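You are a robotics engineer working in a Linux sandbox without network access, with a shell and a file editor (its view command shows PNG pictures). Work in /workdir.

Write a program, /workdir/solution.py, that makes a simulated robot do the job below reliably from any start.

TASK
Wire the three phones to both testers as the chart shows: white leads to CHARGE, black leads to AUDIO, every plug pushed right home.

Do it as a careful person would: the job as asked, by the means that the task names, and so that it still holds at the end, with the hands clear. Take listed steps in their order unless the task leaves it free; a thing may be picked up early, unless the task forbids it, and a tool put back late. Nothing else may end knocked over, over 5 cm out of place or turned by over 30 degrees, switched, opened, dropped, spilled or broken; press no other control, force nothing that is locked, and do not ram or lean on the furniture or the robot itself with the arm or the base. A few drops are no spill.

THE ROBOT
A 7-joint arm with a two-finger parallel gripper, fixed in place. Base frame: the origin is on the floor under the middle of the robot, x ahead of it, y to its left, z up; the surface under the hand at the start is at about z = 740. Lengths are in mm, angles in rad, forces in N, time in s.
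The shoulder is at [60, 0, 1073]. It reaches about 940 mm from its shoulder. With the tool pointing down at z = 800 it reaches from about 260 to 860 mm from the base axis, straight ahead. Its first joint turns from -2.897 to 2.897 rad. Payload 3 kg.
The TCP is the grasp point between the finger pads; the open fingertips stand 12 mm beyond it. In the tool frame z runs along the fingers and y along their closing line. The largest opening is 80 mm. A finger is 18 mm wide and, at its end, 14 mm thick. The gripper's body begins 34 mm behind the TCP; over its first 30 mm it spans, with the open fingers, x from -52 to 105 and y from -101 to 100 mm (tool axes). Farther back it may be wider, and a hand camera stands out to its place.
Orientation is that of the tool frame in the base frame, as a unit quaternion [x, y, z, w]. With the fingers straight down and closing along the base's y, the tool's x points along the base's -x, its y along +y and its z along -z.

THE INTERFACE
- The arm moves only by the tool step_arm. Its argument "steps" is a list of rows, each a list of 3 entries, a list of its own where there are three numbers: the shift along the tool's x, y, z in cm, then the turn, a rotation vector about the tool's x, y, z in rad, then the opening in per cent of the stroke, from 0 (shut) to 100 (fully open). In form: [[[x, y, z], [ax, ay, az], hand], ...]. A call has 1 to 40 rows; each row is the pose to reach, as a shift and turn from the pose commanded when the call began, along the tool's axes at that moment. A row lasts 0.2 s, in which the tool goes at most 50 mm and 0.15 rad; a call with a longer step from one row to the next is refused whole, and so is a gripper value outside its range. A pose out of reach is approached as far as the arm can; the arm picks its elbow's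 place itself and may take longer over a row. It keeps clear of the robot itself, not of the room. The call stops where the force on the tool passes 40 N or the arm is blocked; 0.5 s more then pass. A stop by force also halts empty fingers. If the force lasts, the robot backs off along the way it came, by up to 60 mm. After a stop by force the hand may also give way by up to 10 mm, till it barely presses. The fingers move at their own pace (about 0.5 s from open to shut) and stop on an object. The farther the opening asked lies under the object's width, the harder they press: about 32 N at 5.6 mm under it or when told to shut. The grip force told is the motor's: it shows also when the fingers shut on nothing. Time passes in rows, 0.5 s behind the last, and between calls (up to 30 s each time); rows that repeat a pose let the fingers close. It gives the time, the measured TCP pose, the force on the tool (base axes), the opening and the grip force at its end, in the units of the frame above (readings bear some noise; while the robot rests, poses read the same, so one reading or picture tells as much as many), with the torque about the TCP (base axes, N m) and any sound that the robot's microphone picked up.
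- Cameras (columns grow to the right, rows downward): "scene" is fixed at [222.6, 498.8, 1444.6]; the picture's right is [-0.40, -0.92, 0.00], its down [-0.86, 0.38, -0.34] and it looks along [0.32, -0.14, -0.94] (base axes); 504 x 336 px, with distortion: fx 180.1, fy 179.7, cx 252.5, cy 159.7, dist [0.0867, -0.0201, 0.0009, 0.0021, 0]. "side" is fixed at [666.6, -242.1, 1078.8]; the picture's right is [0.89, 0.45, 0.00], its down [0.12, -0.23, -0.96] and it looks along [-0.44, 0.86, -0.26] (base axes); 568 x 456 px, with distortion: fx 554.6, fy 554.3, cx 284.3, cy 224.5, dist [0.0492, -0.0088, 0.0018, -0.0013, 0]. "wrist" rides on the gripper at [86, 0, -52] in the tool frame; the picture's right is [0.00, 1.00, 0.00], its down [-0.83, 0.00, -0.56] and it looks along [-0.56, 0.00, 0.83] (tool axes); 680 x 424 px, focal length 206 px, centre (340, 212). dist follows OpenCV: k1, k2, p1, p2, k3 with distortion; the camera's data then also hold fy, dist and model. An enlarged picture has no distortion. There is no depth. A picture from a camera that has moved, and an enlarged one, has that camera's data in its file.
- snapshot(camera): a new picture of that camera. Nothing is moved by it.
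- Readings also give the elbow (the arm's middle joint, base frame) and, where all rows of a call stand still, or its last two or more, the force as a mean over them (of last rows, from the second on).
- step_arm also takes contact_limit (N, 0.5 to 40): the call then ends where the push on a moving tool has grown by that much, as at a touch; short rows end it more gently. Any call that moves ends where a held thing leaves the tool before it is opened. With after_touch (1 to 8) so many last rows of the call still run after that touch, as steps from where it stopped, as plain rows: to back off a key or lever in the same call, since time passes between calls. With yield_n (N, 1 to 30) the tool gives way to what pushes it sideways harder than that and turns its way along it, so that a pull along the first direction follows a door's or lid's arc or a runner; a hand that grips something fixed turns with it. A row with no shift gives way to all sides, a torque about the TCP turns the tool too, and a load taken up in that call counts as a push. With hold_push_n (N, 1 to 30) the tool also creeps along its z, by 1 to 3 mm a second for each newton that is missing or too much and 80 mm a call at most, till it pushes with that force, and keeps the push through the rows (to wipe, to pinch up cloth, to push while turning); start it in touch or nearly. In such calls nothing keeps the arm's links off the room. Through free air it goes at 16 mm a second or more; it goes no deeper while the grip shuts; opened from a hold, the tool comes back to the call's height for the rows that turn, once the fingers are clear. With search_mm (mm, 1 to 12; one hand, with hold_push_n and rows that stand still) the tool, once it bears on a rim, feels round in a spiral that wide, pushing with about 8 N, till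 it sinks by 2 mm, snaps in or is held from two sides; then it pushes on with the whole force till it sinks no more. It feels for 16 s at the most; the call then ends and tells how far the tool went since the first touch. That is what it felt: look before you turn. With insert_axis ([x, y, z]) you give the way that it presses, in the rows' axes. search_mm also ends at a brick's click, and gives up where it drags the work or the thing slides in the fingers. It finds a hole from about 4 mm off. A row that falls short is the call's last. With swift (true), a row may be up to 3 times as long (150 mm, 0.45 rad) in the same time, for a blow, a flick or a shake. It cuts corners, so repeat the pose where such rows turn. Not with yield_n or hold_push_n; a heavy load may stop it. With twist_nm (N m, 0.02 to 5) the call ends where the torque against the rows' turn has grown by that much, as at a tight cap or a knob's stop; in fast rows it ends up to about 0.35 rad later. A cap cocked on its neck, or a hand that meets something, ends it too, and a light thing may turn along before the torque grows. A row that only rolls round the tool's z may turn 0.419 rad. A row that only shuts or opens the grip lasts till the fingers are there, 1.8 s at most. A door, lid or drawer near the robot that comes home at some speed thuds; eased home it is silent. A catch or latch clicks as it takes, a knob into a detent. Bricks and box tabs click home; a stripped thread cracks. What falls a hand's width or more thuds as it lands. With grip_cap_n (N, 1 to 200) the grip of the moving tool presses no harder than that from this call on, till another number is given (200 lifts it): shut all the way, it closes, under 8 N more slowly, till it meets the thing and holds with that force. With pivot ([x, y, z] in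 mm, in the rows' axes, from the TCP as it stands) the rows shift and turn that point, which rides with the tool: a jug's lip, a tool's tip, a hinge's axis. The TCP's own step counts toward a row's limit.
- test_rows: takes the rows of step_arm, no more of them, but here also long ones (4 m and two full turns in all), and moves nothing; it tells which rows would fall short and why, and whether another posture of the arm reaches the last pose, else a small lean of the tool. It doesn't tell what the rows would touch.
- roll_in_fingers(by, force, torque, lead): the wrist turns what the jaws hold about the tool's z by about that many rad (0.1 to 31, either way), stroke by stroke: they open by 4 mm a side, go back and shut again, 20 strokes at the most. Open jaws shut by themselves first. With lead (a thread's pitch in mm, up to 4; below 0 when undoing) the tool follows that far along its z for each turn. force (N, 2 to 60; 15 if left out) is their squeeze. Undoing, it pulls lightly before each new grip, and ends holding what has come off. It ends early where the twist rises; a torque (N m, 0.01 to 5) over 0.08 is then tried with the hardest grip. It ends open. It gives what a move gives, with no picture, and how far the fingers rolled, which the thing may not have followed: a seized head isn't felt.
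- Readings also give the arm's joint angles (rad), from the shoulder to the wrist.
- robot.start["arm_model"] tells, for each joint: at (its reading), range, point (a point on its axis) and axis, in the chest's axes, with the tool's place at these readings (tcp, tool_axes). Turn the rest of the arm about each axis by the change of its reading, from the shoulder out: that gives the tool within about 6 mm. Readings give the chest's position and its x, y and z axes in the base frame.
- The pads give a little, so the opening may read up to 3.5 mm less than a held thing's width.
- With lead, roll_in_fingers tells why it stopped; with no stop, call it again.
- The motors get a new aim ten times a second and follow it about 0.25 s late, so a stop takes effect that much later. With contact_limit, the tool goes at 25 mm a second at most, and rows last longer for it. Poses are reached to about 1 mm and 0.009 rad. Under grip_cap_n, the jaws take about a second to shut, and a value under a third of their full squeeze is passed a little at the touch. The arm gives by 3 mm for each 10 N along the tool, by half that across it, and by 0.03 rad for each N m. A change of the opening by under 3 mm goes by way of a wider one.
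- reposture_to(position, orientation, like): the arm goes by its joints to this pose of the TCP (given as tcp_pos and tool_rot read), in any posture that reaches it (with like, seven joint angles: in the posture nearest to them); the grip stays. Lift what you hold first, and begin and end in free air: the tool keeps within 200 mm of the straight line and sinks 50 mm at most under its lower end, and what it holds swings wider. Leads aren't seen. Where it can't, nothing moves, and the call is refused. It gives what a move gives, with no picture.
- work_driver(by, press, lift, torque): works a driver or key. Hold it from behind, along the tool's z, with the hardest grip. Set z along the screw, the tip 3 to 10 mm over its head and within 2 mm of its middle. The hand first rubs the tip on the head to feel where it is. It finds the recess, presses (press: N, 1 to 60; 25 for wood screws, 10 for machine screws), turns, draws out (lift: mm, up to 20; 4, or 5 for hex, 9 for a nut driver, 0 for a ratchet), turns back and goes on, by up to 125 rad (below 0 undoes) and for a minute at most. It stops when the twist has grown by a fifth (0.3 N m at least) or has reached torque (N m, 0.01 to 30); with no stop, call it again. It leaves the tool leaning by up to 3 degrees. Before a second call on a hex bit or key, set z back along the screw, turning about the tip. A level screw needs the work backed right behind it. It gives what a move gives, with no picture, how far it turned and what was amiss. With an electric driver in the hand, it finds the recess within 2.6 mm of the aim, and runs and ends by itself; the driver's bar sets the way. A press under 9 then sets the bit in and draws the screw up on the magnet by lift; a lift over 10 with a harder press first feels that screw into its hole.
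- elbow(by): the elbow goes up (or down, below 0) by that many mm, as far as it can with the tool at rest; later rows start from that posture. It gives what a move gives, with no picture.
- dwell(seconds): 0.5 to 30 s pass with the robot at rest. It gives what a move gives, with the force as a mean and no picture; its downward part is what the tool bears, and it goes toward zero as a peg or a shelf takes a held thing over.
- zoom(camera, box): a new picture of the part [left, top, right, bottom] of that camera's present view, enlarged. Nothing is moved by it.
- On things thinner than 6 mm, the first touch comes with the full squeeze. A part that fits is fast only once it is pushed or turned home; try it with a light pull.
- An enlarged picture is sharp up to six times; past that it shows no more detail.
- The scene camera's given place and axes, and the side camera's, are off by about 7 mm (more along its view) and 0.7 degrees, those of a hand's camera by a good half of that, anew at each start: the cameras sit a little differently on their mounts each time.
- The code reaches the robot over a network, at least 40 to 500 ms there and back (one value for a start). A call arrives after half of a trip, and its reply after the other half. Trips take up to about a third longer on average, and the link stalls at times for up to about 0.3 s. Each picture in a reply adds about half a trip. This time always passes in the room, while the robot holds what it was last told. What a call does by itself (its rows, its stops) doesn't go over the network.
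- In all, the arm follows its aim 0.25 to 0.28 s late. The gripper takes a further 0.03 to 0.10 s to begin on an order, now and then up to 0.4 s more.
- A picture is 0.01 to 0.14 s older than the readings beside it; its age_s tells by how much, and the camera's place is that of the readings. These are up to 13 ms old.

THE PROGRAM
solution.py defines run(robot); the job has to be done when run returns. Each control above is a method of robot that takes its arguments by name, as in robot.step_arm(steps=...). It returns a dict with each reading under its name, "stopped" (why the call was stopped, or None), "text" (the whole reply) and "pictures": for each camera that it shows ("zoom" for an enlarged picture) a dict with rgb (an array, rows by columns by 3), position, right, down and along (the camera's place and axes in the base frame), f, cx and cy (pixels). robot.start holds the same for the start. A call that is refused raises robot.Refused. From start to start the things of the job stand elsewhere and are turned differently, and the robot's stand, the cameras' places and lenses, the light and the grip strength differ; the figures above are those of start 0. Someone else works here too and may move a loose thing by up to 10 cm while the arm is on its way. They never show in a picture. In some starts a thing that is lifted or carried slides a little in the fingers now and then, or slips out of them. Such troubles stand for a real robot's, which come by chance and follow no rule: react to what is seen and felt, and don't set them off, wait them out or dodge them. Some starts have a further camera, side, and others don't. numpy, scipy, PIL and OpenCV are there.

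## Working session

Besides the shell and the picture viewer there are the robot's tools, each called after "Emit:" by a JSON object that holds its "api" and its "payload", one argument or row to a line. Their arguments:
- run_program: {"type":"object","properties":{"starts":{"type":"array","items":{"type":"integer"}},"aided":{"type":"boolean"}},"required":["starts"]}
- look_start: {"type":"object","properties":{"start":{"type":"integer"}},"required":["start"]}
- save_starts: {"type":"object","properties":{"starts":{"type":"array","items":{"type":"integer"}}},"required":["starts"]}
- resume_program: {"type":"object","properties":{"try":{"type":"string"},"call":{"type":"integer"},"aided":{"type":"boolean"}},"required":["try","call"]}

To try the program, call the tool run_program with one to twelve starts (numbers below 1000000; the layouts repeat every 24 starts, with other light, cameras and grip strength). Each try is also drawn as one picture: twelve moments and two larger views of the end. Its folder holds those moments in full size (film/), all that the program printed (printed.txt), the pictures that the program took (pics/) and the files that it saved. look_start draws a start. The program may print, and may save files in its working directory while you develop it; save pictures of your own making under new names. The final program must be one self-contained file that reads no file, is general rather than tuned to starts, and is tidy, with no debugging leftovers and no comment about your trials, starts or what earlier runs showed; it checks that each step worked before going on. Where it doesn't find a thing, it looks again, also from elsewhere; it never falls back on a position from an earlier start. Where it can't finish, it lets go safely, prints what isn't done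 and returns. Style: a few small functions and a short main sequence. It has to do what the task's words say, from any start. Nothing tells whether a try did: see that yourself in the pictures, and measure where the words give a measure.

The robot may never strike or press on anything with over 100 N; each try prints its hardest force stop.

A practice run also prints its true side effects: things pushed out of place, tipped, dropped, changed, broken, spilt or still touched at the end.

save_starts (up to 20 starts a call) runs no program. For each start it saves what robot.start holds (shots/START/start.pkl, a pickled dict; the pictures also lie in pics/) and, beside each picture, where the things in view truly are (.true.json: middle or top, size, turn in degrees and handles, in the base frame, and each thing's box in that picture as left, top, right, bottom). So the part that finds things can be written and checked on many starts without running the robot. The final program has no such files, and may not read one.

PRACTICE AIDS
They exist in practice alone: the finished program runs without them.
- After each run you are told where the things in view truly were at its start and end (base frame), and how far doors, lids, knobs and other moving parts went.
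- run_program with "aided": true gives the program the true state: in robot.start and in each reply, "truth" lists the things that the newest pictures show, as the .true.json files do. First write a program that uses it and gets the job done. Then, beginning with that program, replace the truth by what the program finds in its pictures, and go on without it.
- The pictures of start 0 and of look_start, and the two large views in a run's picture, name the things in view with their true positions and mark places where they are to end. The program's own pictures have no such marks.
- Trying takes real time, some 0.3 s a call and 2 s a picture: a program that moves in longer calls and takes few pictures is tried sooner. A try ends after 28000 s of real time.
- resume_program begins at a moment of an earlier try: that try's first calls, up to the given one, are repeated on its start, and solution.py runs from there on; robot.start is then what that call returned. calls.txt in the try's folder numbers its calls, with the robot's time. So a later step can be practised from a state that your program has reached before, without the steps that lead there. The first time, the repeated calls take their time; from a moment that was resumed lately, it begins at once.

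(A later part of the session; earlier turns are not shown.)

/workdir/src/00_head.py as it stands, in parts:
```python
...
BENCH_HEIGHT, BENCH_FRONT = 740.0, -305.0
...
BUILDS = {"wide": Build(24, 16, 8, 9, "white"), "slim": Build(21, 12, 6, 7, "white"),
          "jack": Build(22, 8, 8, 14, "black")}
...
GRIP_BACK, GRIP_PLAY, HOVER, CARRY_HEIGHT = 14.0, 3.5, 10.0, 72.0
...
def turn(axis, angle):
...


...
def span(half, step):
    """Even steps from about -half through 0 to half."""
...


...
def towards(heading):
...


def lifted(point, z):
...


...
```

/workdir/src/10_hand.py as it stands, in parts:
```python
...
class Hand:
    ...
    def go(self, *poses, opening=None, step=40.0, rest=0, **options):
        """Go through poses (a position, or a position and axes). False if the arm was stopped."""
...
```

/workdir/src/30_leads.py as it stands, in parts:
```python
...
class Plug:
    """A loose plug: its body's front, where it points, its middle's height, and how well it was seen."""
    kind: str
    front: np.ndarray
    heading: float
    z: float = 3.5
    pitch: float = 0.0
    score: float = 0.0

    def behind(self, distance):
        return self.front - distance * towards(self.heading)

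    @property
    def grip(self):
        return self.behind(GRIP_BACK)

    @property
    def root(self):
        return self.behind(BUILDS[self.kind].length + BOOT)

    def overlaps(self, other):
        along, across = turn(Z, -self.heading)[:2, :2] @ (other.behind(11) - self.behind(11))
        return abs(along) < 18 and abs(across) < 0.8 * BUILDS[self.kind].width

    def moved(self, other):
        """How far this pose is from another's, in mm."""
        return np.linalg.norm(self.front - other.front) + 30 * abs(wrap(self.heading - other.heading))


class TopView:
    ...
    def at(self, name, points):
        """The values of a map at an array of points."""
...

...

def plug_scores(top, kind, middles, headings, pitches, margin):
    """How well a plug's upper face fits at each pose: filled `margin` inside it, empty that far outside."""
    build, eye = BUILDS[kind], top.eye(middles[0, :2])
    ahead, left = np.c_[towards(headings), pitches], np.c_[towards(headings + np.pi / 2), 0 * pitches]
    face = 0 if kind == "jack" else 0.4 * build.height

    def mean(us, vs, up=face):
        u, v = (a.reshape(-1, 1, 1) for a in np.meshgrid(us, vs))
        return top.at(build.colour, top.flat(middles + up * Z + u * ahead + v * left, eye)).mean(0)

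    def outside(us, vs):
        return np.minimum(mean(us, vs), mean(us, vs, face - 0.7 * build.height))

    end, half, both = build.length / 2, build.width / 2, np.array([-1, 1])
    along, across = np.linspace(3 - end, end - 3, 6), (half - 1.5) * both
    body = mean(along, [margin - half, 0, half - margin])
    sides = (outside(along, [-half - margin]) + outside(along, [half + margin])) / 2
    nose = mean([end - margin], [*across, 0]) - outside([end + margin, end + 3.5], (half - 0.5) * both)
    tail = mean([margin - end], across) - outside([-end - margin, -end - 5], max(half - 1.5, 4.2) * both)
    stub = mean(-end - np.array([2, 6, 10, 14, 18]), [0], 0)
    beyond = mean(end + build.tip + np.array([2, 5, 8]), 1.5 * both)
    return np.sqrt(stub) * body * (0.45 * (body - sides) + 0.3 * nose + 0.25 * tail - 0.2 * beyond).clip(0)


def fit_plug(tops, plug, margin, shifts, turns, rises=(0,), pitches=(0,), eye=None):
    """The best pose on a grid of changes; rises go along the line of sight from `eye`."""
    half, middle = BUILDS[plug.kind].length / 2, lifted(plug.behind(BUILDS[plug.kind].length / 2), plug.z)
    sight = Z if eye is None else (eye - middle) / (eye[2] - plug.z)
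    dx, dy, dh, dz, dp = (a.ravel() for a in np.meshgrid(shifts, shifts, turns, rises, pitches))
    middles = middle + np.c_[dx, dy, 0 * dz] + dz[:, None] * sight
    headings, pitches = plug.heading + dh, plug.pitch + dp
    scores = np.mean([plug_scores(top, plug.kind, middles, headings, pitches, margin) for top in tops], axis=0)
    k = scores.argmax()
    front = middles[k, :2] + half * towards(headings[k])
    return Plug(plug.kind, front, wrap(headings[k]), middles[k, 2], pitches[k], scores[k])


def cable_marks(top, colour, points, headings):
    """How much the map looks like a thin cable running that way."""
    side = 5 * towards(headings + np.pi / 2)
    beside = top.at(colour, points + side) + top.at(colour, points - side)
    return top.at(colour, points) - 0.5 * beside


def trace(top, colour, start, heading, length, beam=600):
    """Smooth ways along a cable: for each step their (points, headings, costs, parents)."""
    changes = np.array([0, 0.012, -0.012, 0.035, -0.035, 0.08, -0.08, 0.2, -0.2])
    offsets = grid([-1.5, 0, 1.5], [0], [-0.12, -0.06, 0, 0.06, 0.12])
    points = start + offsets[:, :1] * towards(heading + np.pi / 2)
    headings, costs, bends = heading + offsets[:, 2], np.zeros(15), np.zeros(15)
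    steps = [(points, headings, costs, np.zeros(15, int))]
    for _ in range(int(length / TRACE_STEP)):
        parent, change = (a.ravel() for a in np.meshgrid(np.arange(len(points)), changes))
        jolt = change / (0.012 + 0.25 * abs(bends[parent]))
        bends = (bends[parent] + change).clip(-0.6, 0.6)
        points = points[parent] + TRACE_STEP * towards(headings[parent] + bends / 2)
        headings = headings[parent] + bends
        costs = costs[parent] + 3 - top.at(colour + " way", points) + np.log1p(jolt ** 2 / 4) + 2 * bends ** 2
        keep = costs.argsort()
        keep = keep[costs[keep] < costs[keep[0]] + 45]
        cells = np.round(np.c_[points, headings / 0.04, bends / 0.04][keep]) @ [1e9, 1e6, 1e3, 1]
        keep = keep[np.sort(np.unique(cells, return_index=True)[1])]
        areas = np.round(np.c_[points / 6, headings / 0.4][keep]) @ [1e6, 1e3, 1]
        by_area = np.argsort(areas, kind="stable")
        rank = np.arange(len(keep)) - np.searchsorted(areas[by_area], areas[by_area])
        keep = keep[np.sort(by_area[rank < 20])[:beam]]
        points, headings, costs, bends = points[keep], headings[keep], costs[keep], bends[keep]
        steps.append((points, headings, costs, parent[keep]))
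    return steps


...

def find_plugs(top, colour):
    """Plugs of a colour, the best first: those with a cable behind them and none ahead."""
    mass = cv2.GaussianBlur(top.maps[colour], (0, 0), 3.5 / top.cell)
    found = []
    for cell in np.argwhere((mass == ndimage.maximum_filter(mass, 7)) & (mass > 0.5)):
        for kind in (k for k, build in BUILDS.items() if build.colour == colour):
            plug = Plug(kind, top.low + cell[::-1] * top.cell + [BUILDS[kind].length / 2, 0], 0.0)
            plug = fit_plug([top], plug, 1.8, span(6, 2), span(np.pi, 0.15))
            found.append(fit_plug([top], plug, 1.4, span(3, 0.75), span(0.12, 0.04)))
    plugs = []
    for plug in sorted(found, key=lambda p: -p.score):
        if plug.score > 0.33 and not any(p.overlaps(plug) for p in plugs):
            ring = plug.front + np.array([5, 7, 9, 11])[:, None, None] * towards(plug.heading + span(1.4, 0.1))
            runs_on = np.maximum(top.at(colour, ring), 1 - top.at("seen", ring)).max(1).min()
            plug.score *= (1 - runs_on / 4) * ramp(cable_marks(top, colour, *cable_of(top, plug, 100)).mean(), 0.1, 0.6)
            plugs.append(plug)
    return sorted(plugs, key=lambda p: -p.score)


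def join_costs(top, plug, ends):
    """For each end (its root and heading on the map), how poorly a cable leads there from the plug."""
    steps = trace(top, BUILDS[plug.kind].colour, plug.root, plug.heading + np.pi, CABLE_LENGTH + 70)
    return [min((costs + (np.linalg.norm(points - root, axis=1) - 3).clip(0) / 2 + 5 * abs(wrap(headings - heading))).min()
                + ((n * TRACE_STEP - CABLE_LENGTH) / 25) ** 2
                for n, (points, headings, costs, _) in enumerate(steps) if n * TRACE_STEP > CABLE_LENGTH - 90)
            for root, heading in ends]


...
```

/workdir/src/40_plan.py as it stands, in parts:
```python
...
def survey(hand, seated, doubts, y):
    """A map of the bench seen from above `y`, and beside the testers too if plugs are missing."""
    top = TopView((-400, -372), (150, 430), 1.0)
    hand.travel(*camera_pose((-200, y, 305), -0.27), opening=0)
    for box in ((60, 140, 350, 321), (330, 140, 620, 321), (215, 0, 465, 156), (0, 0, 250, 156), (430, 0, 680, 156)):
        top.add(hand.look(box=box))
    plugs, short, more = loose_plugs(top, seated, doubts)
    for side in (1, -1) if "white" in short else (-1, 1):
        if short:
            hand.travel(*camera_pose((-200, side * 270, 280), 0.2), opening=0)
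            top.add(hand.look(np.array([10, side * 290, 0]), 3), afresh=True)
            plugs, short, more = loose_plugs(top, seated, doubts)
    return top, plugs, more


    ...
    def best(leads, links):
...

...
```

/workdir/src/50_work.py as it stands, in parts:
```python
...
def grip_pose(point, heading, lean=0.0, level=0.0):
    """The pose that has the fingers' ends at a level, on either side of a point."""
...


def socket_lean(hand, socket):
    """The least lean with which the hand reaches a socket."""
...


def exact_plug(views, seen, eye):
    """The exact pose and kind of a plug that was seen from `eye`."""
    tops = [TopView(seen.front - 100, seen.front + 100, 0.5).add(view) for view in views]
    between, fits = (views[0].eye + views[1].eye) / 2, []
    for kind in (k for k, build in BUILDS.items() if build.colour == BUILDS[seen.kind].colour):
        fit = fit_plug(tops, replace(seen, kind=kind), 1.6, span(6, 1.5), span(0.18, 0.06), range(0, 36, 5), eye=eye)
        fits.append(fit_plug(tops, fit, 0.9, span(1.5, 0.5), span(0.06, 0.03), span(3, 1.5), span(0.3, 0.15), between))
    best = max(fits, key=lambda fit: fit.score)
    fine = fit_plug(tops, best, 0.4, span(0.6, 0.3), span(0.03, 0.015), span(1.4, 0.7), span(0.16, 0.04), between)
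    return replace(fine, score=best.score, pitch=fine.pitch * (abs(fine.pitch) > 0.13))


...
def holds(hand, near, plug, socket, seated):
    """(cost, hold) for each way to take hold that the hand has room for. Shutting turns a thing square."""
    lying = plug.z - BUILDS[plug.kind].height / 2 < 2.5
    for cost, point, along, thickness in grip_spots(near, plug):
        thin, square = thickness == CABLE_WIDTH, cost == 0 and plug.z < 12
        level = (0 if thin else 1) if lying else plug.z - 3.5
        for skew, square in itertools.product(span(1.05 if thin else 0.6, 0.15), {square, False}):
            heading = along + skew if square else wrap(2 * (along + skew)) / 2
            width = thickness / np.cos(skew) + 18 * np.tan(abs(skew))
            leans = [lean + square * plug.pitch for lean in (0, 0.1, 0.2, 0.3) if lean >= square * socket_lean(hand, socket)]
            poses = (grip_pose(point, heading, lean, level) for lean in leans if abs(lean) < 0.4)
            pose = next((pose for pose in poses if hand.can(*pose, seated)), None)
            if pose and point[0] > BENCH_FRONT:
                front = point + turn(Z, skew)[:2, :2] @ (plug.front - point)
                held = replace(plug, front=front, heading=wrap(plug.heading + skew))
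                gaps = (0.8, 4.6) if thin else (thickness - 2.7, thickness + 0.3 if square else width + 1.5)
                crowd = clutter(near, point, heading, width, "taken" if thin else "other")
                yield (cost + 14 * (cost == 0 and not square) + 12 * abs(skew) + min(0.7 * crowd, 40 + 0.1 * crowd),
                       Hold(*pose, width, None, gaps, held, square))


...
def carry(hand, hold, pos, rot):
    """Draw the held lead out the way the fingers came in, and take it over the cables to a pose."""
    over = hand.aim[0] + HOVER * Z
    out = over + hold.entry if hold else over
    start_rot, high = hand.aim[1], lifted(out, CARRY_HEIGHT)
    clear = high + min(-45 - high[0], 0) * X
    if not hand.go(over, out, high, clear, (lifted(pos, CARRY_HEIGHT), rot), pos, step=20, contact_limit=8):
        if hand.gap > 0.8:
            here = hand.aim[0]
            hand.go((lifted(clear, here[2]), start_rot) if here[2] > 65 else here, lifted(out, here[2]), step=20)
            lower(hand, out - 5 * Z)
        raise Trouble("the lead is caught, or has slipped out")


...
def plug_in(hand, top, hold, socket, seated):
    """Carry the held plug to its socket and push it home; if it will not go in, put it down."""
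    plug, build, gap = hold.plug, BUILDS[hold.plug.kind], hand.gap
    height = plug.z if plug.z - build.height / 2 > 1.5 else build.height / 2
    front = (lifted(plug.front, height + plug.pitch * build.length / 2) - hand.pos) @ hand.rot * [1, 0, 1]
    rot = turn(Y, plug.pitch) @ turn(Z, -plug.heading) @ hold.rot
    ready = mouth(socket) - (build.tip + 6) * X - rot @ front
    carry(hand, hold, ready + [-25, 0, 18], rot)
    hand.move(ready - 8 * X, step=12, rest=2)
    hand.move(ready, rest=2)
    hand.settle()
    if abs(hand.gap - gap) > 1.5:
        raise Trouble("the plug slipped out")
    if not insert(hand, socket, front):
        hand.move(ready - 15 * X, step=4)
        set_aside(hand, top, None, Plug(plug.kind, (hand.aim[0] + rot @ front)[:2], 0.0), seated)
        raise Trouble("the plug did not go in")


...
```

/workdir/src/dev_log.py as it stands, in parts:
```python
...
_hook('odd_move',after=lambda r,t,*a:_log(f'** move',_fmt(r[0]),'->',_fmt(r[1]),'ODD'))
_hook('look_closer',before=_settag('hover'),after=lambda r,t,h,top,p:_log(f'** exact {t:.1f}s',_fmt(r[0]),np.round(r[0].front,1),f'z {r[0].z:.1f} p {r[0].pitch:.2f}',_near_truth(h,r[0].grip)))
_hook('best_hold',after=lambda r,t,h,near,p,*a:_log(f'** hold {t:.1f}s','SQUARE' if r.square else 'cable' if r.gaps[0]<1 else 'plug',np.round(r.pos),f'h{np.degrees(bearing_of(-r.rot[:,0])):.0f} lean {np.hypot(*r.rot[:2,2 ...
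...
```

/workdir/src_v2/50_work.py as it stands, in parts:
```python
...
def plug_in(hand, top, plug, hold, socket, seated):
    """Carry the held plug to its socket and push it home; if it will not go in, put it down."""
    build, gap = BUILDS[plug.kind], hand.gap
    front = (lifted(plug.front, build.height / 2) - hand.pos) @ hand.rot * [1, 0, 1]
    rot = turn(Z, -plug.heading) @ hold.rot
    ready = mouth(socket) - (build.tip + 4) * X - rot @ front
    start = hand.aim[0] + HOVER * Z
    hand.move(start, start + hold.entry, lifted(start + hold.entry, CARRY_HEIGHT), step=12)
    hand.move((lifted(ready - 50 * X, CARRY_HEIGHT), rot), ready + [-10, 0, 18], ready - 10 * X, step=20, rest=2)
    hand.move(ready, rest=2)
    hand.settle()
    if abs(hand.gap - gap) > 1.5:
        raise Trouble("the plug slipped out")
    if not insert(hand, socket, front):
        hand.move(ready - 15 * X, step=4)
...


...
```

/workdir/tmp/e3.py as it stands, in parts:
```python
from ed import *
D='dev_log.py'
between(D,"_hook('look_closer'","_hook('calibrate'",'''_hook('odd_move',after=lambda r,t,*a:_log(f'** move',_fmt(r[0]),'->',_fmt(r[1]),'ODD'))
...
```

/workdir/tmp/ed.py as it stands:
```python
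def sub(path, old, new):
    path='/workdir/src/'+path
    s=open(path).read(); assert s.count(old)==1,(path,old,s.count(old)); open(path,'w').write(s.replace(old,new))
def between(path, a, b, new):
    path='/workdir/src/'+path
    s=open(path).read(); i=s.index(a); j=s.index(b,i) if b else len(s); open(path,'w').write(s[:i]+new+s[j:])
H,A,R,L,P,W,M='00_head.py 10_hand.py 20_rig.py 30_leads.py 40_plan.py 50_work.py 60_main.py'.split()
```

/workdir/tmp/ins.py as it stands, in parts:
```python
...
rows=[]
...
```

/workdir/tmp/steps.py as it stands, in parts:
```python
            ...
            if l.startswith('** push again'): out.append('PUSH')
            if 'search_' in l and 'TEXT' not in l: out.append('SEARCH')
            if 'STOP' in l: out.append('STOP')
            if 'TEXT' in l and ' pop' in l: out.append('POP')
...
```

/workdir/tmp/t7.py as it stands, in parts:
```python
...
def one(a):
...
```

View /tmp/a.png

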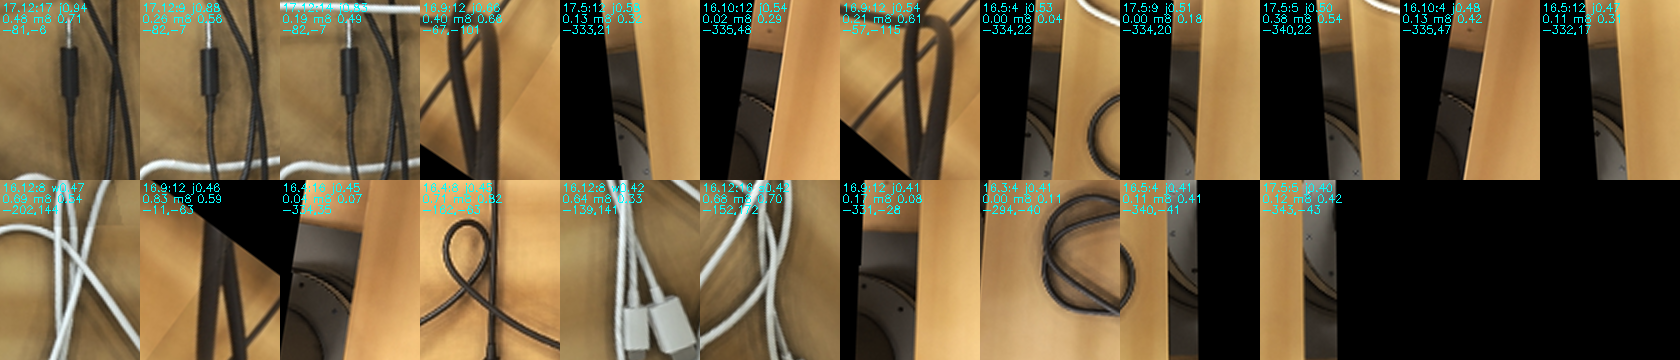

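```bash
cd /workdir/tmp && cp -r ../src ../src_v3 && cat > e4.py <<'E'
from ed import *
between(L,'def cable_marks','def trace','')
between(L,'def find_plugs','def join_costs','''def find_plugs(top, colour):
    """The plugs of a colour on the bench. Where a cable seems to run on from its nose, a plug is less likely."""
    mass = cv2.GaussianBlur(top.maps[colour], (0, 0), 3.5 / top.cell)
    lumps = top.low + np.argwhere((mass == ndimage.maximum_filter(mass, 7)) & (mass > 0.5))[:, ::-1] * top.cell
    found = []
    for lump, (kind, build) in itertools.product(lumps[lumps[:, 0] > BENCH_FRONT - 15], BUILDS.items()):
        if build.colour == colour:
            plug = fit_plug([top], Plug(kind, lump + [build.length / 2, 0], 0.0), 1.8, span(6, 2), span(np.pi, 0.15))
            found.append(fit_plug([top], plug, 1.4, span(3, 0.75), span(0.12, 0.04)))
    plugs = []
    for plug in sorted(found, key=lambda p: -p.score):
        if plug.score > 0.33 and not any(p.overlaps(plug) for p in plugs):
            ring = plug.front + np.array([5, 7, 9, 11])[:, None, None] * towards(plug.heading + span(1.4, 0.1))
            runs_on = np.maximum(top.at(colour, ring), 1 - top.at("seen", ring)).max(1).min()
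            plugs.append(replace(plug, score=plug.score * (1 - runs_on / 4)))
    return plugs


''')
sub(P,'np.array([10, side * 290, 0]), 3)','np.array([30, side * 340, 0]), 5)')
# pitch
sub(L,'    pitch: float = 0.0\n','')
sub(L,'def plug_scores(top, kind, middles, headings, pitches, margin):','def plug_scores(top, kind, middles, headings, margin):')
sub(L,'ahead, left = np.c_[towards(headings), pitches], np.c_[towards(headings + np.pi / 2), 0 * pitches]','ahead, left = (np.c_[towards(headings + angle), 0 * headings] for angle in (0, np.pi / 2))')
sub(L,'rises=(0,), pitches=(0,), eye=None','rises=(0,), eye=None')
sub(L,'dx, dy, dh, dz, dp = (a.ravel() for a in np.meshgrid(shifts, shifts, turns, rises, pitches))','dx, dy, dh, dz = (a.ravel() for a in np.meshgrid(shifts, shifts, turns, rises))')
sub(L,'''    middles = middle + np.c_[dx, dy, 0 * dz] + dz[:, None] * sight
    headings, pitches = plug.heading + dh, plug.pitch + dp
''','''    middles, headings = middle + np.c_[dx, dy, 0 * dz] + dz[:, None] * sight, plug.heading + dh
''')
sub(L,'headings, pitches, margin) for top','headings, margin) for top')
sub(L,'middles[k, 2], pitches[k], scores[k]','middles[k, 2], scores[k]')
sub(W,'span(3, 1.5), span(0.3, 0.15), between','span(3, 1.5), between')
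sub(W,'span(1.4, 0.7), span(0.16, 0.04), between','span(1.4, 0.7), between')
sub(W,'return replace(fine, score=best.score, pitch=fine.pitch * (abs(fine.pitch) > 0.13))','return replace(fine, score=best.score)')
sub(W,'''            leans = [lean + square * plug.pitch for lean in (0, 0.1, 0.2, 0.3) if lean >= square * socket_lean(hand, socket)]
            poses = (grip_pose(point, heading, lean, level) for lean in leans if abs(lean) < 0.4)
''','''            least = socket_lean(hand, socket) if square else 0
            poses = (grip_pose(point, heading, lean, level) for lean in (0, 0.1, 0.2, 0.3) if lean >= least)
''')
sub(W,'lifted(plug.front, height + plug.pitch * build.length / 2)','lifted(plug.front, height)')
sub(W,'rot = turn(Y, plug.pitch) @ turn(Z, -plug.heading) @ hold.rot','rot = turn(Z, -plug.heading) @ hold.rot')
sub(W,'''    over = hand.aim[0] + HOVER * Z
    out = over + hold.entry if hold else over
''','''    hand.go(hand.aim[0] + HOVER * Z, step=5)
    out = hand.aim[0] + hold.entry if hold else hand.aim[0]
''')
sub(W,'hand.go(over, out, high, clear,','hand.go(out, high, clear,')
sub('dev_log.py',"p {r[0].pitch:.2f}","p 0")
E
python e4.py && cd .. && ./build.sh dev_common dev_log && python tmp/smoke.py 1 2 2>&1 | tail -3 | cut -c1-100; cd tmp; time python t7.py | cut -c1-150 | head -40
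```

```text
these sockets are still empty: [('wide', 230.0), ('wide', 198.0), ('wide', 166.0), ('slim', 89.0), (
1:8 4s 2/4   LEFT w(-109,44,13|74) s(-106,-61,-9|97) j(-125,-290,-60|77)
1:12 3s 3/4  
1:16 3s 2/4  
11:1 5s 6/6  j(-120,-214,-26|65)~j(-131,-254,-19|60)
11:4 5s 6/6  j(-130,-255,-28|68)~j(-115,-218,-17|59)
11:12 3s 4/4  j(-129,-255,-34|69)~j(-114,-221,-23|45)
12:4 5s 5/5  w(-115,141,17|60)~s(-104,104,11|98)
12:8 4s 1/3   LEFT w(-83,123,-19|58) j(-50,-266,11|72)
12:12 5s 2/3   LEFT j(-50,-266,11|73)
12:16 4s 0/2   LEFT w(14,331,45|76) s(-61,182,-11|56) j(-50,-266,11|73)
3:8 5s 3/4  
3:12 5s 3/4  w(-60,160,0|71)~s(-61,116,-6|60) j(-30,-179,2|79)~j(-58,-174,22|53)
3:16 4s 3/4  j(-46,-183,-2|82)~j(-66,-233,-32|54)
5:4 6s 5/6   LEFT s(-110,297,82|99)
5:8 4s 3/4   LEFT w(-56,141,11|84) s(-106,300,84|100)
5:12 4s 1/3   LEFT w(-54,139,11|82) s(-106,300,84|100)
5:16 3s 1/4 more  LEFT s(-106,300,84|99) s(-46,137,4|77)
6:1 5s 6/6  j(-112,-224,11|71)~j(-121,-179,0|43)
6:4 4s 4/5   LEFT j(-133,-205,-60|73)
6:8 4s 5/5  j(-136,-174,-5|56)~[j62]
6:12 4s 3/4  j(-67,-193,-28|39)~[j62] LEFT w(-47,228,-34|88)
6:16 4s 4/4  j(-67,-193,-28|37)~[j62]
7:4 7s 3/5   LEFT s(-87,129,-23|99)
7:8 4s 3/3  j(-30,-143,39|83)~j(-46,-166,23|43)
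8:1 6s 6/6  j(13,-325,-17|78)~j(18,-283,-22|52)
8:4 4s 5/5  j(13,-325,-17|72)~j(18,-282,-17|52)
8:8 3s 3/3  j(12,-325,-17|80)~j(16,-281,-17|54)
8:12 4s 3/3  j(13,-325,-17|75)~j(16,-281,-17|52)
9:4 4s 5/5  j(-145,-154,-6|44)~[j-198]
9:16 5s 2/5  w(9,318,-4|47)~s(6,277,2|51) LEFT s(-126,95,168|83) j(-102,-247,-138|80) j(-103,231,-138|60) j(-134,11,-123|59) j(-132,115,77|57)
real	2m37.318s
user	4m36.479s
sys	0m1.565s
```

```bash
cd /workdir/runs; for s in 1 5 8 12; do stat -c '%y %n' 017_start$s/solution.py 017_start$s/f01.pkl 017_start$s/film.png | cut -c12-19,36-; done; stat -c '%y %n' ../tmp/e3.py ../tmp/ins.py| cut -c12-19,36-; du -sh /workdir/runs; df -h /workdir | tail -1
```

```text
23:08:59 017_start1/solution.py
23:10:03 017_start1/f01.pkl
00:00:00 017_start1/film.png
23:08:59 017_start5/solution.py
23:10:06 017_start5/f01.pkl
00:00:00 017_start5/film.png
23:08:58 017_start8/solution.py
23:10:08 017_start8/f01.pkl
00:00:00 017_start8/film.png
23:08:57 017_start12/solution.py
23:10:36 017_start12/f01.pkl
00:00:00 017_start12/film.png
23:05:11 ../tmp/e3.py
23:51:21 ../tmp/ins.py
2.3G	/workdir/runs
/dev/vda        252G  4.0G   78G   5% /
```

Emit:
{"api": "run_program", "payload": {
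  "starts": [26,27,28,30,31,33,35,38,39,40,41,42],
  "aided": true
}}

```text
start 26: the program ran to its end; ended at 808 s after 465 calls; force stops 1, the hardest at 54 N; side effects: none; picture: runs/018_start26/film.png
truly, at the start (base frame, mm): white usb lead middle [522.0, 383.0, 742.0]; wide white plug middle [649.0, 388.0, 744.0], turned -97.0 degrees; slim white plug middle [644.0, 346.0, 743.0], turned -97.0 degrees; white usb lead middle [437.0, 243.0, 742.0]; wide white plug middle [562.0, 265.0, 744.0], turned -89.0 degrees; slim white plug middle [562.0, 223.0, 743.0], turned -89.0 degrees; white usb lead middle [487.0, 138.0, 742.0]; wide white plug middle [612.0, 162.0, 744.0], turned -89.0 degrees; slim white plug middle [613.0, 120.0, 743.0], turned -89.0 degrees; black audio lead middle [481.0, 63.0, 742.0]; black plug middle [611.0, 72.0, 744.0], turned -95.0 degrees; black plug middle [607.0, 30.0, 744.0], turned -95.0 degrees; black audio lead middle [453.0, -16.0, 742.0]; black plug middle [583.0, -20.0, 744.0], turned -101.0 degrees; black plug middle [574.0, -61.0, 744.0], turned -101.0 degrees; black audio lead middle [536.0, -220.0, 742.0]
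truly, at the end (base frame, mm): white usb lead middle [563.0, 227.0, 758.0]; wide white plug middle [673.0, 340.0, 775.0], turned -91.0 degrees; slim white plug middle [674.0, 113.0, 775.0], turned -90.0 degrees; white usb lead middle [551.0, 234.0, 754.0]; wide white plug middle [673.0, 276.0, 775.0], turned -90.0 degrees; slim white plug middle [674.0, 200.0, 775.0], turned -90.0 degrees; white usb lead middle [572.0, 168.0, 758.0]; wide white plug middle [673.0, 307.0, 775.0], turned -89.0 degrees; slim white plug middle [674.0, 28.0, 775.0], turned -91.0 degrees; black audio lead middle [560.0, -17.0, 756.0]; black plug middle [677.0, 86.0, 775.0], turned -89.0 degrees; black plug middle [677.0, -120.0, 775.0], turned -90.0 degrees; black audio lead middle [555.0, -3.0, 754.0]; black plug middle [677.0, 0.0, 775.0], turned -90.0 degrees; black plug middle [677.0, -56.0, 775.0], turned -90.0 degrees; black audio lead middle [604.0, 44.0, 767.0]
13 steps: All twelve plugs are home.

start 27: the program ran to its end; ended at 844 s after 510 calls; force stops 0; side effects: none; picture: runs/018_start27/film.png
truly, at the start (base frame, mm): white usb lead middle [72.0, 706.0, 742.0]; wide white plug middle [191.0, 752.0, 744.0], turned -78.0 degrees; slim white plug middle [199.0, 711.0, 743.0], turned -78.0 degrees; white usb lead middle [167.0, 593.0, 742.0]; wide white plug middle [242.0, 695.0, 744.0], turned -46.0 degrees; slim white plug middle [272.0, 666.0, 743.0], turned -46.0 degrees; white usb lead middle [238.0, 546.0, 742.0]; wide white plug middle [315.0, 647.0, 744.0], turned -47.0 degrees; slim white plug middle [343.0, 616.0, 743.0], turned -47.0 degrees; black audio lead middle [299.0, 456.0, 743.0]; black plug middle [364.0, 566.0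, 744.0], turned -47.0 degrees; black plug middle [395.0, 545.0, 744.0], turned -43.0 degrees; black audio lead middle [316.0, 433.0, 744.0]; black plug middle [425.0, 504.0, 744.0], turned -64.0 degrees; black plug middle [441.0, 466.0, 744.0], turned -63.0 degrees; black audio lead middle [325.0, 358.0, 742.0]
truly, at the end (base frame, mm): white usb lead middle [248.0, 620.0, 757.0]; wide white plug middle [236.0, 787.0, 775.0], turned -44.0 degrees; slim white plug middle [397.0, 627.0, 775.0], turned -45.0 degrees; white usb lead middle [281.0, 601.0, 759.0]; wide white plug middle [258.0, 765.0, 775.0], turned -45.0 degrees; slim white plug middle [456.0, 567.0, 775.0], turned -47.0 degrees; white usb lead middle [221.0, 630.0, 754.0]; wide white plug middle [281.0, 742.0, 775.0], turned -45.0 degrees; slim white plug middle [336.0, 688.0, 775.0], turned -45.0 degrees; black audio lead middle [403.0, 466.0, 756.0]; black plug middle [418.0, 610.0, 775.0], turned -45.0 degrees; black plug middle [564.0, 465.0, 775.0], turned -45.0 degrees; black audio lead middle [415.0, 441.0, 753.0]; black plug middle [518.0, 510.0, 775.0], turned -45.0 degrees; black plug middle [478.0, 550.0, 775.0], turned -45.0 degrees; black audio lead middle [376.0, 499.0, 756.0]
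15 steps: All twelve plugs are home.

start 28: the program ran to its end; ended at 1178 s after 731 calls; force stops 0; side effects: none; picture: runs/018_start28/film.png
truly, at the start (base frame, mm): white usb lead middle [70.0, 681.0, 742.0]; wide white plug middle [167.0, 764.0, 744.0], turned -59.0 degrees; slim white plug middle [189.0, 728.0, 743.0], turned -59.0 degrees; white usb lead middle [160.0, 572.0, 742.0]; wide white plug middle [264.0, 646.0, 744.0], turned -64.0 degrees; slim white plug middle [282.0, 608.0, 743.0], turned -64.0 degrees; white usb lead middle [232.0, 439.0, 742.0]; wide white plug middle [295.0, 549.0, 744.0], turned -39.0 degrees; slim white plug middle [327.0, 522.0, 743.0], turned -39.0 degrees; black audio lead middle [284.0, 386.0, 742.0]; black plug middle [366.0, 487.0, 744.0], turned -48.0 degrees; black plug middle [394.0, 456.0, 744.0], turned -48.0 degrees; black audio lead middle [365.0, 321.0, 742.0]; black plug middle [419.0, 439.0, 744.0], turned -34.0 degrees; black plug middle [454.0, 416.0, 744.0], turned -34.0 degrees; black audio lead middle [403.0, 241.0, 742.0]
truly, at the end (base frame, mm): white usb lead middle [313.0, 549.0, 766.0]; wide white plug middle [258.0, 694.0, 775.0], turned -44.0 degrees; slim white plug middle [457.0, 496.0, 775.0], turned -46.0 degrees; white usb lead middle [226.0, 554.0, 754.0]; wide white plug middle [281.0, 671.0, 775.0], turned -43.0 degrees; slim white plug middle [335.0, 618.0, 775.0], turned -45.0 degrees; white usb lead middle [239.0, 556.0, 757.0]; wide white plug middle [236.0, 716.0, 775.0], turned -44.0 degrees; slim white plug middle [396.0, 557.0, 775.0], turned -45.0 degrees; black audio lead middle [384.0, 428.0, 752.0]; black plug middle [400.0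, 539.0, 744.0], turned -89.0 degrees; black plug middle [563.0, 394.0, 775.0], turned -45.0 degrees; black audio lead middle [398.0, 385.0, 755.0]; black plug middle [478.0, 479.0, 775.0], turned -45.0 degrees; black plug middle [518.0, 439.0, 775.0], turned -45.0 degrees; black audio lead middle [387.0, 441.0, 761.0]
26 steps: Not done: these sockets are still empty: [('jack', -24.0)]

start 30: the program ran to its end; ended at 886 s after 527 calls; force stops 0; side effects: none; picture: runs/018_start30/film.png
truly, at the start (base frame, mm): white usb lead middle [117.0, 677.0, 742.0]; wide white plug middle [236.0, 722.0, 744.0], turned -79.0 degrees; slim white plug middle [244.0, 681.0, 743.0], turned -79.0 degrees; white usb lead middle [188.0, 540.0, 742.0]; wide white plug middle [263.0, 643.0, 744.0], turned -46.0 degrees; slim white plug middle [293.0, 613.0, 743.0], turned -46.0 degrees; white usb lead middle [289.0, 477.0, 742.0]; wide white plug middle [356.0, 584.0, 744.0], turned -41.0 degrees; slim white plug middle [388.0, 557.0, 743.0], turned -41.0 degrees; black audio lead middle [364.0, 417.0, 742.0]; black plug middle [425.0, 531.0, 744.0], turned -37.0 degrees; black plug middle [458.0, 506.0, 744.0], turned -37.0 degrees; black audio lead middle [424.0, 348.0, 742.0]; black plug middle [485.0, 463.0, 744.0], turned -37.0 degrees; black plug middle [518.0, 438.0, 744.0], turned -37.0 degrees; black audio lead middle [428.0, 256.0, 742.0]
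truly, at the end (base frame, mm): white usb lead middle [320.0, 562.0, 761.0]; wide white plug middle [294.0, 729.0, 775.0], turned -45.0 degrees; slim white plug middle [493.0, 531.0, 775.0], turned -45.0 degrees; white usb lead middle [288.0, 572.0, 754.0]; wide white plug middle [317.0, 705.0, 775.0], turned -40.0 degrees; slim white plug middle [371.0, 652.0, 775.0], turned -45.0 degrees; white usb lead middle [292.0, 585.0, 754.0]; wide white plug middle [269.0, 753.0, 775.0], turned -51.0 degrees; slim white plug middle [432.0, 592.0, 775.0], turned -45.0 degrees; black audio lead middle [443.0, 421.0, 756.0]; black plug middle [453.0, 575.0, 775.0], turned -45.0 degrees; black plug middle [599.0, 429.0, 775.0], turned -45.0 degrees; black audio lead middle [431.0, 424.0, 755.0]; black plug middle [515.0, 514.0, 775.0], turned -44.0 degrees; black plug middle [554.0, 474.0, 775.0], turned -45.0 degrees; black audio lead middle [476.0, 476.0, 765.0]
16 steps: All twelve plugs are home.

start 31: the program ran to its end; ended at 1326 s after 747 calls; force stops 0; side effects: none; picture: runs/018_start31/film.png
truly, at the start (base frame, mm): white usb lead middle [125.0, 535.0, 742.0]; wide white plug middle [207.0, 632.0, 744.0], turned -48.0 degrees; slim white plug middle [235.0, 601.0, 743.0], turned -48.0 degrees; white usb lead middle [154.0, 459.0, 742.0]; wide white plug middle [264.0, 523.0, 744.0], turned -71.0 degrees; slim white plug middle [278.0, 483.0, 743.0], turned -71.0 degrees; white usb lead middle [270.0, 382.0, 742.0]; wide white plug middle [364.0, 467.0, 744.0], turned -58.0 degrees; slim white plug middle [387.0, 432.0, 743.0], turned -58.0 degrees; black audio lead middle [380.0, 232.0, 743.0]; black plug middle [398.0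, 360.0, 744.0], turned -22.0 degrees; black plug middle [436.0, 349.0, 744.0], turned -21.0 degrees; black audio lead middle [409.0, 229.0, 744.0]; black plug middle [493.0, 327.0, 744.0], turned -46.0 degrees; black plug middle [520.0, 296.0, 744.0], turned -49.0 degrees; black audio lead middle [605.0, 158.0, 742.0]
truly, at the end (base frame, mm): white usb lead middle [274.0, 451.0, 758.0]; wide white plug middle [271.0, 611.0, 775.0], turned -45.0 degrees; slim white plug middle [432.0, 450.0, 775.0], turned -45.0 degrees; white usb lead middle [322.0, 416.0, 758.0]; wide white plug middle [294.0, 587.0, 775.0], turned -41.0 degrees; slim white plug middle [493.0, 390.0, 775.0], turned -45.0 degrees; white usb lead middle [253.0, 456.0, 754.0]; wide white plug middle [316.0, 566.0, 775.0], turned -45.0 degrees; slim white plug middle [370.0, 512.0, 775.0], turned -46.0 degrees; black audio lead middle [455.0, 312.0, 762.0]; black plug middle [454.0, 433.0, 775.0], turned -45.0 degrees; black plug middle [599.0, 288.0, 775.0], turned -45.0 degrees; black audio lead middle [434.0, 345.0, 775.0]; black plug middle [392.0, 495.0, 775.0], turned -45.0 degrees; black plug middle [576.0, 311.0, 775.0], turned -45.0 degrees; black audio lead middle [425.0, 310.0, 759.0]
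24 steps: All twelve plugs are home.

start 33: the program ran to its end; ended at 927 s after 520 calls; force stops 0; side effects: none; picture: runs/018_start33/film.png
truly, at the start (base frame, mm): white usb lead middle [94.0, 689.0, 742.0]; wide white plug middle [177.0, 784.0, 744.0], turned -51.0 degrees; slim white plug middle [204.0, 752.0, 743.0], turned -51.0 degrees; white usb lead middle [141.0, 496.0, 742.0]; wide white plug middle [236.0, 580.0, 744.0], turned -58.0 degrees; slim white plug middle [258.0, 545.0, 743.0], turned -58.0 degrees; white usb lead middle [223.0, 420.0, 743.0]; wide white plug middle [287.0, 525.0, 744.0], turned -51.0 degrees; slim white plug middle [325.0, 502.0, 744.0], turned -42.0 degrees; black audio lead middle [272.0, 422.0, 743.0]; black plug middle [375.0, 502.0, 744.0], turned -62.0 degrees; black plug middle [394.0, 465.0, 744.0], turned -63.0 degrees; black audio lead middle [390.0, 331.0, 743.0]; black plug middle [455.0, 440.0, 744.0], turned -43.0 degrees; black plug middle [490.0, 418.0, 744.0], turned -35.0 degrees; black audio lead middle [322.0, 244.0, 742.0]
truly, at the end (base frame, mm): white usb lead middle [259.0, 580.0, 767.0]; wide white plug middle [236.0, 717.0, 775.0], turned -45.0 degrees; slim white plug middle [396.0, 556.0, 775.0], turned -46.0 degrees; white usb lead middle [223.0, 557.0, 753.0]; wide white plug middle [281.0, 671.0, 775.0], turned -44.0 degrees; slim white plug middle [335.0, 618.0, 775.0], turned -46.0 degrees; white usb lead middle [291.0, 521.0, 755.0]; wide white plug middle [259.0, 693.0, 775.0], turned -44.0 degrees; slim white plug middle [457.0, 496.0, 775.0], turned -46.0 degrees; black audio lead middle [448.0, 376.0, 767.0]; black plug middle [418.0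, 538.0, 775.0], turned -45.0 degrees; black plug middle [564.0, 394.0, 775.0], turned -45.0 degrees; black audio lead middle [443.0, 369.0, 771.0]; black plug middle [518.0, 439.0, 775.0], turned -45.0 degrees; black plug middle [478.0, 479.0, 775.0], turned -45.0 degrees; black audio lead middle [425.0, 441.0, 775.0]
16 steps: All twelve plugs are home.

start 35: the program ran to its end; ended at 911 s after 470 calls; force stops 0; side effects: none; picture: runs/018_start35/film.png
truly, at the start (base frame, mm): white usb lead middle [671.0, 376.0, 742.0]; wide white plug middle [784.0, 435.0, 744.0], turned -72.0 degrees; slim white plug middle [797.0, 395.0, 743.0], turned -72.0 degrees; white usb lead middle [568.0, 309.0, 742.0]; wide white plug middle [693.0, 288.0, 744.0], turned -109.0 degrees; slim white plug middle [679.0, 248.0, 743.0], turned -109.0 degrees; white usb lead middle [557.0, 170.0, 742.0]; wide white plug middle [684.0, 173.0, 744.0], turned -99.0 degrees; slim white plug middle [678.0, 131.0, 743.0], turned -99.0 degrees; black audio lead middle [572.0, 39.0, 742.0]; black plug middle [688.0, 97.0, 744.0], turned -73.0 degrees; black plug middle [701.0, 57.0, 744.0], turned -73.0 degrees; black audio lead middle [579.0, -90.0, 742.0]; black plug middle [668.0, 5.0, 744.0], turned -60.0 degrees; black plug middle [697.0, -35.0, 744.0], turned -58.0 degrees; black audio lead middle [534.0, -67.0, 744.0]
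truly, at the end (base frame, mm): white usb lead middle [700.0, 172.0, 768.0]; wide white plug middle [774.0, 308.0, 775.0], turned -90.0 degrees; slim white plug middle [774.0, 27.0, 775.0], turned -90.0 degrees; white usb lead middle [652.0, 231.0, 753.0]; wide white plug middle [773.0, 276.0, 775.0], turned -89.0 degrees; slim white plug middle [774.0, 200.0, 775.0], turned -90.0 degrees; white usb lead middle [676.0, 206.0, 759.0]; wide white plug middle [773.0, 339.0, 775.0], turned -88.0 degrees; slim white plug middle [774.0, 114.0, 775.0], turned -91.0 degrees; black audio lead middle [669.0, 43.0, 757.0]; black plug middle [777.0, 173.0, 775.0], turned -90.0 degrees; black plug middle [777.0, -88.0, 775.0], turned -90.0 degrees; black audio lead middle [653.0, -42.0, 754.0]; black plug middle [777.0, -1.0, 775.0], turned -89.0 degrees; black plug middle [777.0, -56.0, 775.0], turned -90.0 degrees; black audio lead middle [675.0, -17.0, 758.0]
14 steps: All twelve plugs are home.

start 38: the program ran to its end; ended at 1234 s after 708 calls; force stops 0; side effects: none; picture: runs/018_start38/film.png
truly, at the start (base frame, mm): white usb lead middle [56.0, 513.0, 743.0]; wide white plug middle [99.0, 635.0, 744.0], turned -28.0 degrees; slim white plug middle [132.0, 611.0, 743.0], turned -31.0 degrees; white usb lead middle [83.0, 508.0, 744.0]; wide white plug middle [178.0, 591.0, 744.0], turned -54.0 degrees; slim white plug middle [200.0, 556.0, 743.0], turned -58.0 degrees; white usb lead middle [188.0, 463.0, 742.0]; wide white plug middle [286.0, 543.0, 744.0], turned -60.0 degrees; slim white plug middle [307.0, 507.0, 743.0], turned -60.0 degrees; black audio lead middle [271.0, 368.0, 744.0]; black plug middle [341.0, 476.0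, 744.0], turned -42.0 degrees; black plug middle [374.0, 450.0, 744.0], turned -45.0 degrees; black audio lead middle [276.0, 342.0, 743.0]; black plug middle [392.0, 394.0, 744.0], turned -77.0 degrees; black plug middle [407.0, 357.0, 744.0], turned -70.0 degrees; black audio lead middle [512.0, 307.0, 742.0]
truly, at the end (base frame, mm): white usb lead middle [249.0, 461.0, 757.0]; wide white plug middle [277.0, 578.0, 749.0], turned -177.0 degrees; slim white plug middle [361.0, 521.0, 775.0], turned -45.0 degrees; white usb lead middle [282.0, 503.0, 758.0]; wide white plug middle [224.0, 655.0, 775.0], turned -33.0 degrees; slim white plug middle [422.0, 460.0, 775.0], turned -45.0 degrees; white usb lead middle [283.0, 517.0, 765.0]; wide white plug middle [246.0, 634.0, 776.0], turned -38.0 degrees; slim white plug middle [301.0, 580.0, 776.0], turned -38.0 degrees; black audio lead middle [374.0, 349.0, 754.0]; black plug middle [382.0, 504.0, 775.0], turned -45.0 degrees; black plug middle [528.0, 359.0, 775.0], turned -45.0 degrees; black audio lead middle [380.0, 329.0, 755.0]; black plug middle [443.0, 443.0, 775.0], turned -45.0 degrees; black plug middle [483.0, 404.0, 775.0], turned -45.0 degrees; black audio lead middle [426.0, 297.0, 747.0]
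26 steps: Not done: these sockets are still empty: [('wide', 230.0), ('jack', 62.0), ('jack', -198.0)]

start 39: the program ran to its end; ended at 756 s after 457 calls; force stops 2, the hardest at 43 N; side effects: none; picture: runs/018_start39/film.png
truly, at the start (base frame, mm): white usb lead middle [240.0, 559.0, 742.0]; wide white plug middle [312.0, 664.0, 744.0], turned -44.0 degrees; slim white plug middle [342.0, 635.0, 743.0], turned -44.0 degrees; white usb lead middle [280.0, 481.0, 742.0]; wide white plug middle [348.0, 587.0, 744.0], turned -42.0 degrees; slim white plug middle [379.0, 559.0, 743.0], turned -42.0 degrees; white usb lead middle [383.0, 405.0, 743.0]; wide white plug middle [418.0, 524.0, 744.0], turned -34.0 degrees; slim white plug middle [460.0, 509.0, 743.0], turned -27.0 degrees; black audio lead middle [356.0, 375.0, 743.0]; black plug middle [451.0, 438.0, 744.0], turned -87.0 degrees; black plug middle [496.0, 403.0, 744.0], turned -68.0 degrees; black audio lead middle [453.0, 302.0, 742.0]; black plug middle [540.0, 399.0, 744.0], turned -51.0 degrees; black plug middle [566.0, 366.0, 744.0], turned -51.0 degrees; black audio lead middle [559.0, 232.0, 742.0]
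truly, at the end (base frame, mm): white usb lead middle [401.0, 483.0, 760.0]; wide white plug middle [364.0, 659.0, 775.0], turned -44.0 degrees; slim white plug middle [564.0, 460.0, 775.0], turned -45.0 degrees; white usb lead middle [321.0, 530.0, 754.0]; wide white plug middle [387.0, 636.0, 775.0], turned -45.0 degrees; slim white plug middle [442.0, 582.0, 775.0], turned -45.0 degrees; white usb lead middle [358.0, 517.0, 756.0]; wide white plug middle [342.0, 681.0, 775.0], turned -44.0 degrees; slim white plug middle [502.0, 522.0, 775.0], turned -45.0 degrees; black audio lead middle [472.0, 426.0, 760.0]; black plug middle [464.0, 565.0, 775.0], turned -44.0 degrees; black plug middle [647.0, 381.0, 775.0], turned -45.0 degrees; black audio lead middle [509.0, 343.0, 753.0]; black plug middle [585.0, 444.0, 775.0], turned -45.0 degrees; black plug middle [624.0, 404.0, 775.0], turned -45.0 degrees; black audio lead middle [519.0, 348.0, 758.0]
12 steps: All twelve plugs are home.

start 40: the program ran to its end; ended at 762 s after 474 calls; force stops 0; side effects: none; picture: runs/018_start40/film.png
truly, at the start (base frame, mm): white usb lead middle [431.0, 269.0, 740.0]; wide white plug middle [554.0, 299.0, 744.0], turned -86.0 degrees; slim white plug middle [557.0, 257.0, 743.0], turned -86.0 degrees; white usb lead middle [553.0, 280.0, 743.0]; wide white plug middle [680.0, 273.0, 744.0], turned -105.0 degrees; slim white plug middle [669.0, 233.0, 743.0], turned -105.0 degrees; white usb lead middle [562.0, 196.0, 742.0]; wide white plug middle [688.0, 196.0, 744.0], turned -100.0 degrees; slim white plug middle [682.0, 154.0, 743.0], turned -100.0 degrees; black audio lead middle [506.0, 68.0, 742.0]; black plug middle [636.0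, 74.0, 744.0], turned -97.0 degrees; black plug middle [631.0, 32.0, 744.0], turned -97.0 degrees; black audio lead middle [565.0, -42.0, 742.0]; black plug middle [687.0, 3.0, 744.0], turned -79.0 degrees; black plug middle [695.0, -39.0, 744.0], turned -79.0 degrees; black audio lead middle [552.0, -189.0, 742.0]
truly, at the end (base frame, mm): white usb lead middle [601.0, 227.0, 758.0]; wide white plug middle [723.0, 276.0, 775.0], turned -90.0 degrees; slim white plug middle [724.0, 199.0, 775.0], turned -90.0 degrees; white usb lead middle [622.0, 166.0, 757.0]; wide white plug middle [723.0, 309.0, 775.0], turned -93.0 degrees; slim white plug middle [724.0, 26.0, 775.0], turned -90.0 degrees; white usb lead middle [624.0, 198.0, 763.0]; wide white plug middle [723.0, 340.0, 775.0], turned -90.0 degrees; slim white plug middle [724.0, 113.0, 774.0], turned -90.0 degrees; black audio lead middle [611.0, -13.0, 759.0]; black plug middle [727.0, 86.0, 775.0], turned -90.0 degrees; black plug middle [727.0, -120.0, 775.0], turned -90.0 degrees; black audio lead middle [602.0, -23.0, 753.0]; black plug middle [727.0, -1.0, 775.0], turned -90.0 degrees; black plug middle [727.0, -56.0, 775.0], turned -90.0 degrees; black audio lead middle [642.0, 21.0, 764.0]
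13 steps: All twelve plugs are home.

start 41: the program ran to its end; ended at 876 s after 516 calls; force stops 0; side effects: none; picture: runs/018_start41/film.png
truly, at the start (base frame, mm): white usb lead middle [151.0, 565.0, 742.0]; wide white plug middle [223.0, 670.0, 744.0], turned -44.0 degrees; slim white plug middle [253.0, 641.0, 743.0], turned -44.0 degrees; white usb lead middle [221.0, 480.0, 743.0]; wide white plug middle [295.0, 584.0, 744.0], turned -46.0 degrees; slim white plug middle [324.0, 554.0, 743.0], turned -46.0 degrees; white usb lead middle [252.0, 546.0, 742.0]; wide white plug middle [344.0, 638.0, 744.0], turned -54.0 degrees; slim white plug middle [364.0, 600.0, 743.0], turned -53.0 degrees; black audio lead middle [322.0, 432.0, 742.0]; black plug middle [431.0, 503.0, 744.0], turned -66.0 degrees; black plug middle [448.0, 465.0, 744.0], turned -66.0 degrees; black audio lead middle [348.0, 337.0, 742.0]; black plug middle [456.0, 409.0, 744.0], turned -65.0 degrees; black plug middle [473.0, 371.0, 744.0], turned -65.0 degrees; black audio lead middle [523.0, 264.0, 742.0]
truly, at the end (base frame, mm): white usb lead middle [317.0, 550.0, 758.0]; wide white plug middle [306.0, 717.0, 775.0], turned -44.0 degrees; slim white plug middle [467.0, 557.0, 775.0], turned -45.0 degrees; white usb lead middle [282.0, 571.0, 755.0]; wide white plug middle [351.0, 672.0, 775.0], turned -45.0 degrees; slim white plug middle [407.0, 617.0, 775.0], turned -45.0 degrees; white usb lead middle [353.0, 531.0, 760.0]; wide white plug middle [329.0, 694.0, 775.0], turned -45.0 degrees; slim white plug middle [528.0, 496.0, 775.0], turned -45.0 degrees; black audio lead middle [464.0, 425.0, 756.0]; black plug middle [488.0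, 540.0, 775.0], turned -45.0 degrees; black plug middle [634.0, 394.0, 775.0], turned -45.0 degrees; black audio lead middle [472.0, 384.0, 755.0]; black plug middle [550.0, 479.0, 775.0], turned -44.0 degrees; black plug middle [589.0, 439.0, 775.0], turned -45.0 degrees; black audio lead middle [459.0, 440.0, 760.0]
16 steps: All twelve plugs are home.

start 42: the program ran to its end; ended at 1148 s after 572 calls; force stops 0; side effects: none; picture: runs/018_start42/film.png
truly, at the start (base frame, mm): white usb lead middle [153.0, 640.0, 742.0]; wide white plug middle [249.0, 724.0, 744.0], turned -59.0 degrees; slim white plug middle [271.0, 688.0, 743.0], turned -59.0 degrees; white usb lead middle [245.0, 475.0, 742.0]; wide white plug middle [328.0, 571.0, 744.0], turned -51.0 degrees; slim white plug middle [355.0, 538.0, 743.0], turned -51.0 degrees; white usb lead middle [299.0, 369.0, 742.0]; wide white plug middle [357.0, 482.0, 744.0], turned -37.0 degrees; slim white plug middle [390.0, 457.0, 743.0], turned -37.0 degrees; black audio lead middle [360.0, 340.0, 742.0]; black plug middle [442.0, 441.0, 744.0], turned -48.0 degrees; black plug middle [470.0, 409.0, 744.0], turned -48.0 degrees; black audio lead middle [410.0, 250.0, 742.0]; black plug middle [473.0, 365.0, 744.0], turned -38.0 degrees; black plug middle [506.0, 338.0, 744.0], turned -39.0 degrees; black audio lead middle [418.0, 174.0, 743.0]
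truly, at the end (base frame, mm): white usb lead middle [384.0, 482.0, 770.0]; wide white plug middle [329.0, 624.0, 775.0], turned -45.0 degrees; slim white plug middle [527.0, 425.0, 776.0], turned -49.0 degrees; white usb lead middle [284.0, 498.0, 754.0]; wide white plug middle [352.0, 600.0, 775.0], turned -43.0 degrees; slim white plug middle [407.0, 546.0, 775.0], turned -45.0 degrees; white usb lead middle [308.0, 488.0, 755.0]; wide white plug middle [305.0, 646.0, 775.0], turned -47.0 degrees; slim white plug middle [467.0, 486.0, 774.0], turned -45.0 degrees; black audio lead middle [473.0, 337.0, 756.0]; black plug middle [489.0, 469.0, 775.0], turned -44.0 degrees; black plug middle [634.0, 323.0, 775.0], turned -45.0 degrees; black audio lead middle [485.0, 295.0, 755.0]; black plug middle [550.0, 408.0, 775.0], turned -44.0 degrees; black plug middle [589.0, 369.0, 775.0], turned -45.0 degrees; black audio lead middle [478.0, 374.0, 760.0]
17 steps: All twelve plugs are home.
```

```bash
cd /workdir/tmp && sed -i "s/if 'search_' in l and 'TEXT' not in l: out.append('SEARCH')/if 'search_' in l and 'TEXT' not in l: out.append('S') if 'S' in out or ':' in a else (out.append('S'),(k:=k+1))/; s/if 'STOP' in l: out.append('STOP')/if 'STOP' in l and 'search_' not in l: out.append('STOP')/" steps.py && python steps.py '018_start*' | cut -c1-150
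```

```text
##### 018_start26 13 steps ['PRINT All twelve plugs are home.']
11 s(-30,233,-11|91)>[s3] x100 CABLE  
13 w(-25,280,34|75)>[w230] x100 sk-0.45  S S pushed True False  STOP [w230]1.7 PUSH (14 seats)
##### 018_start27 15 steps ['PRINT All twelve plugs are home.']Traceback (most recent call last):
  File "/workdir/tmp/steps.py", line 29, in <module>
    m=re.search(r'\|(\d+)\).* z ([\d.]+) p (\S+)',l); out.append('x'+m[1]+('' if float(m[2])<6.5 else '@z'+m[2])+('' if float(m[3])==0 else 'p'+m[3]))
                                                                     ~^^^
TypeError: 'NoneType' object is not subscriptable
```

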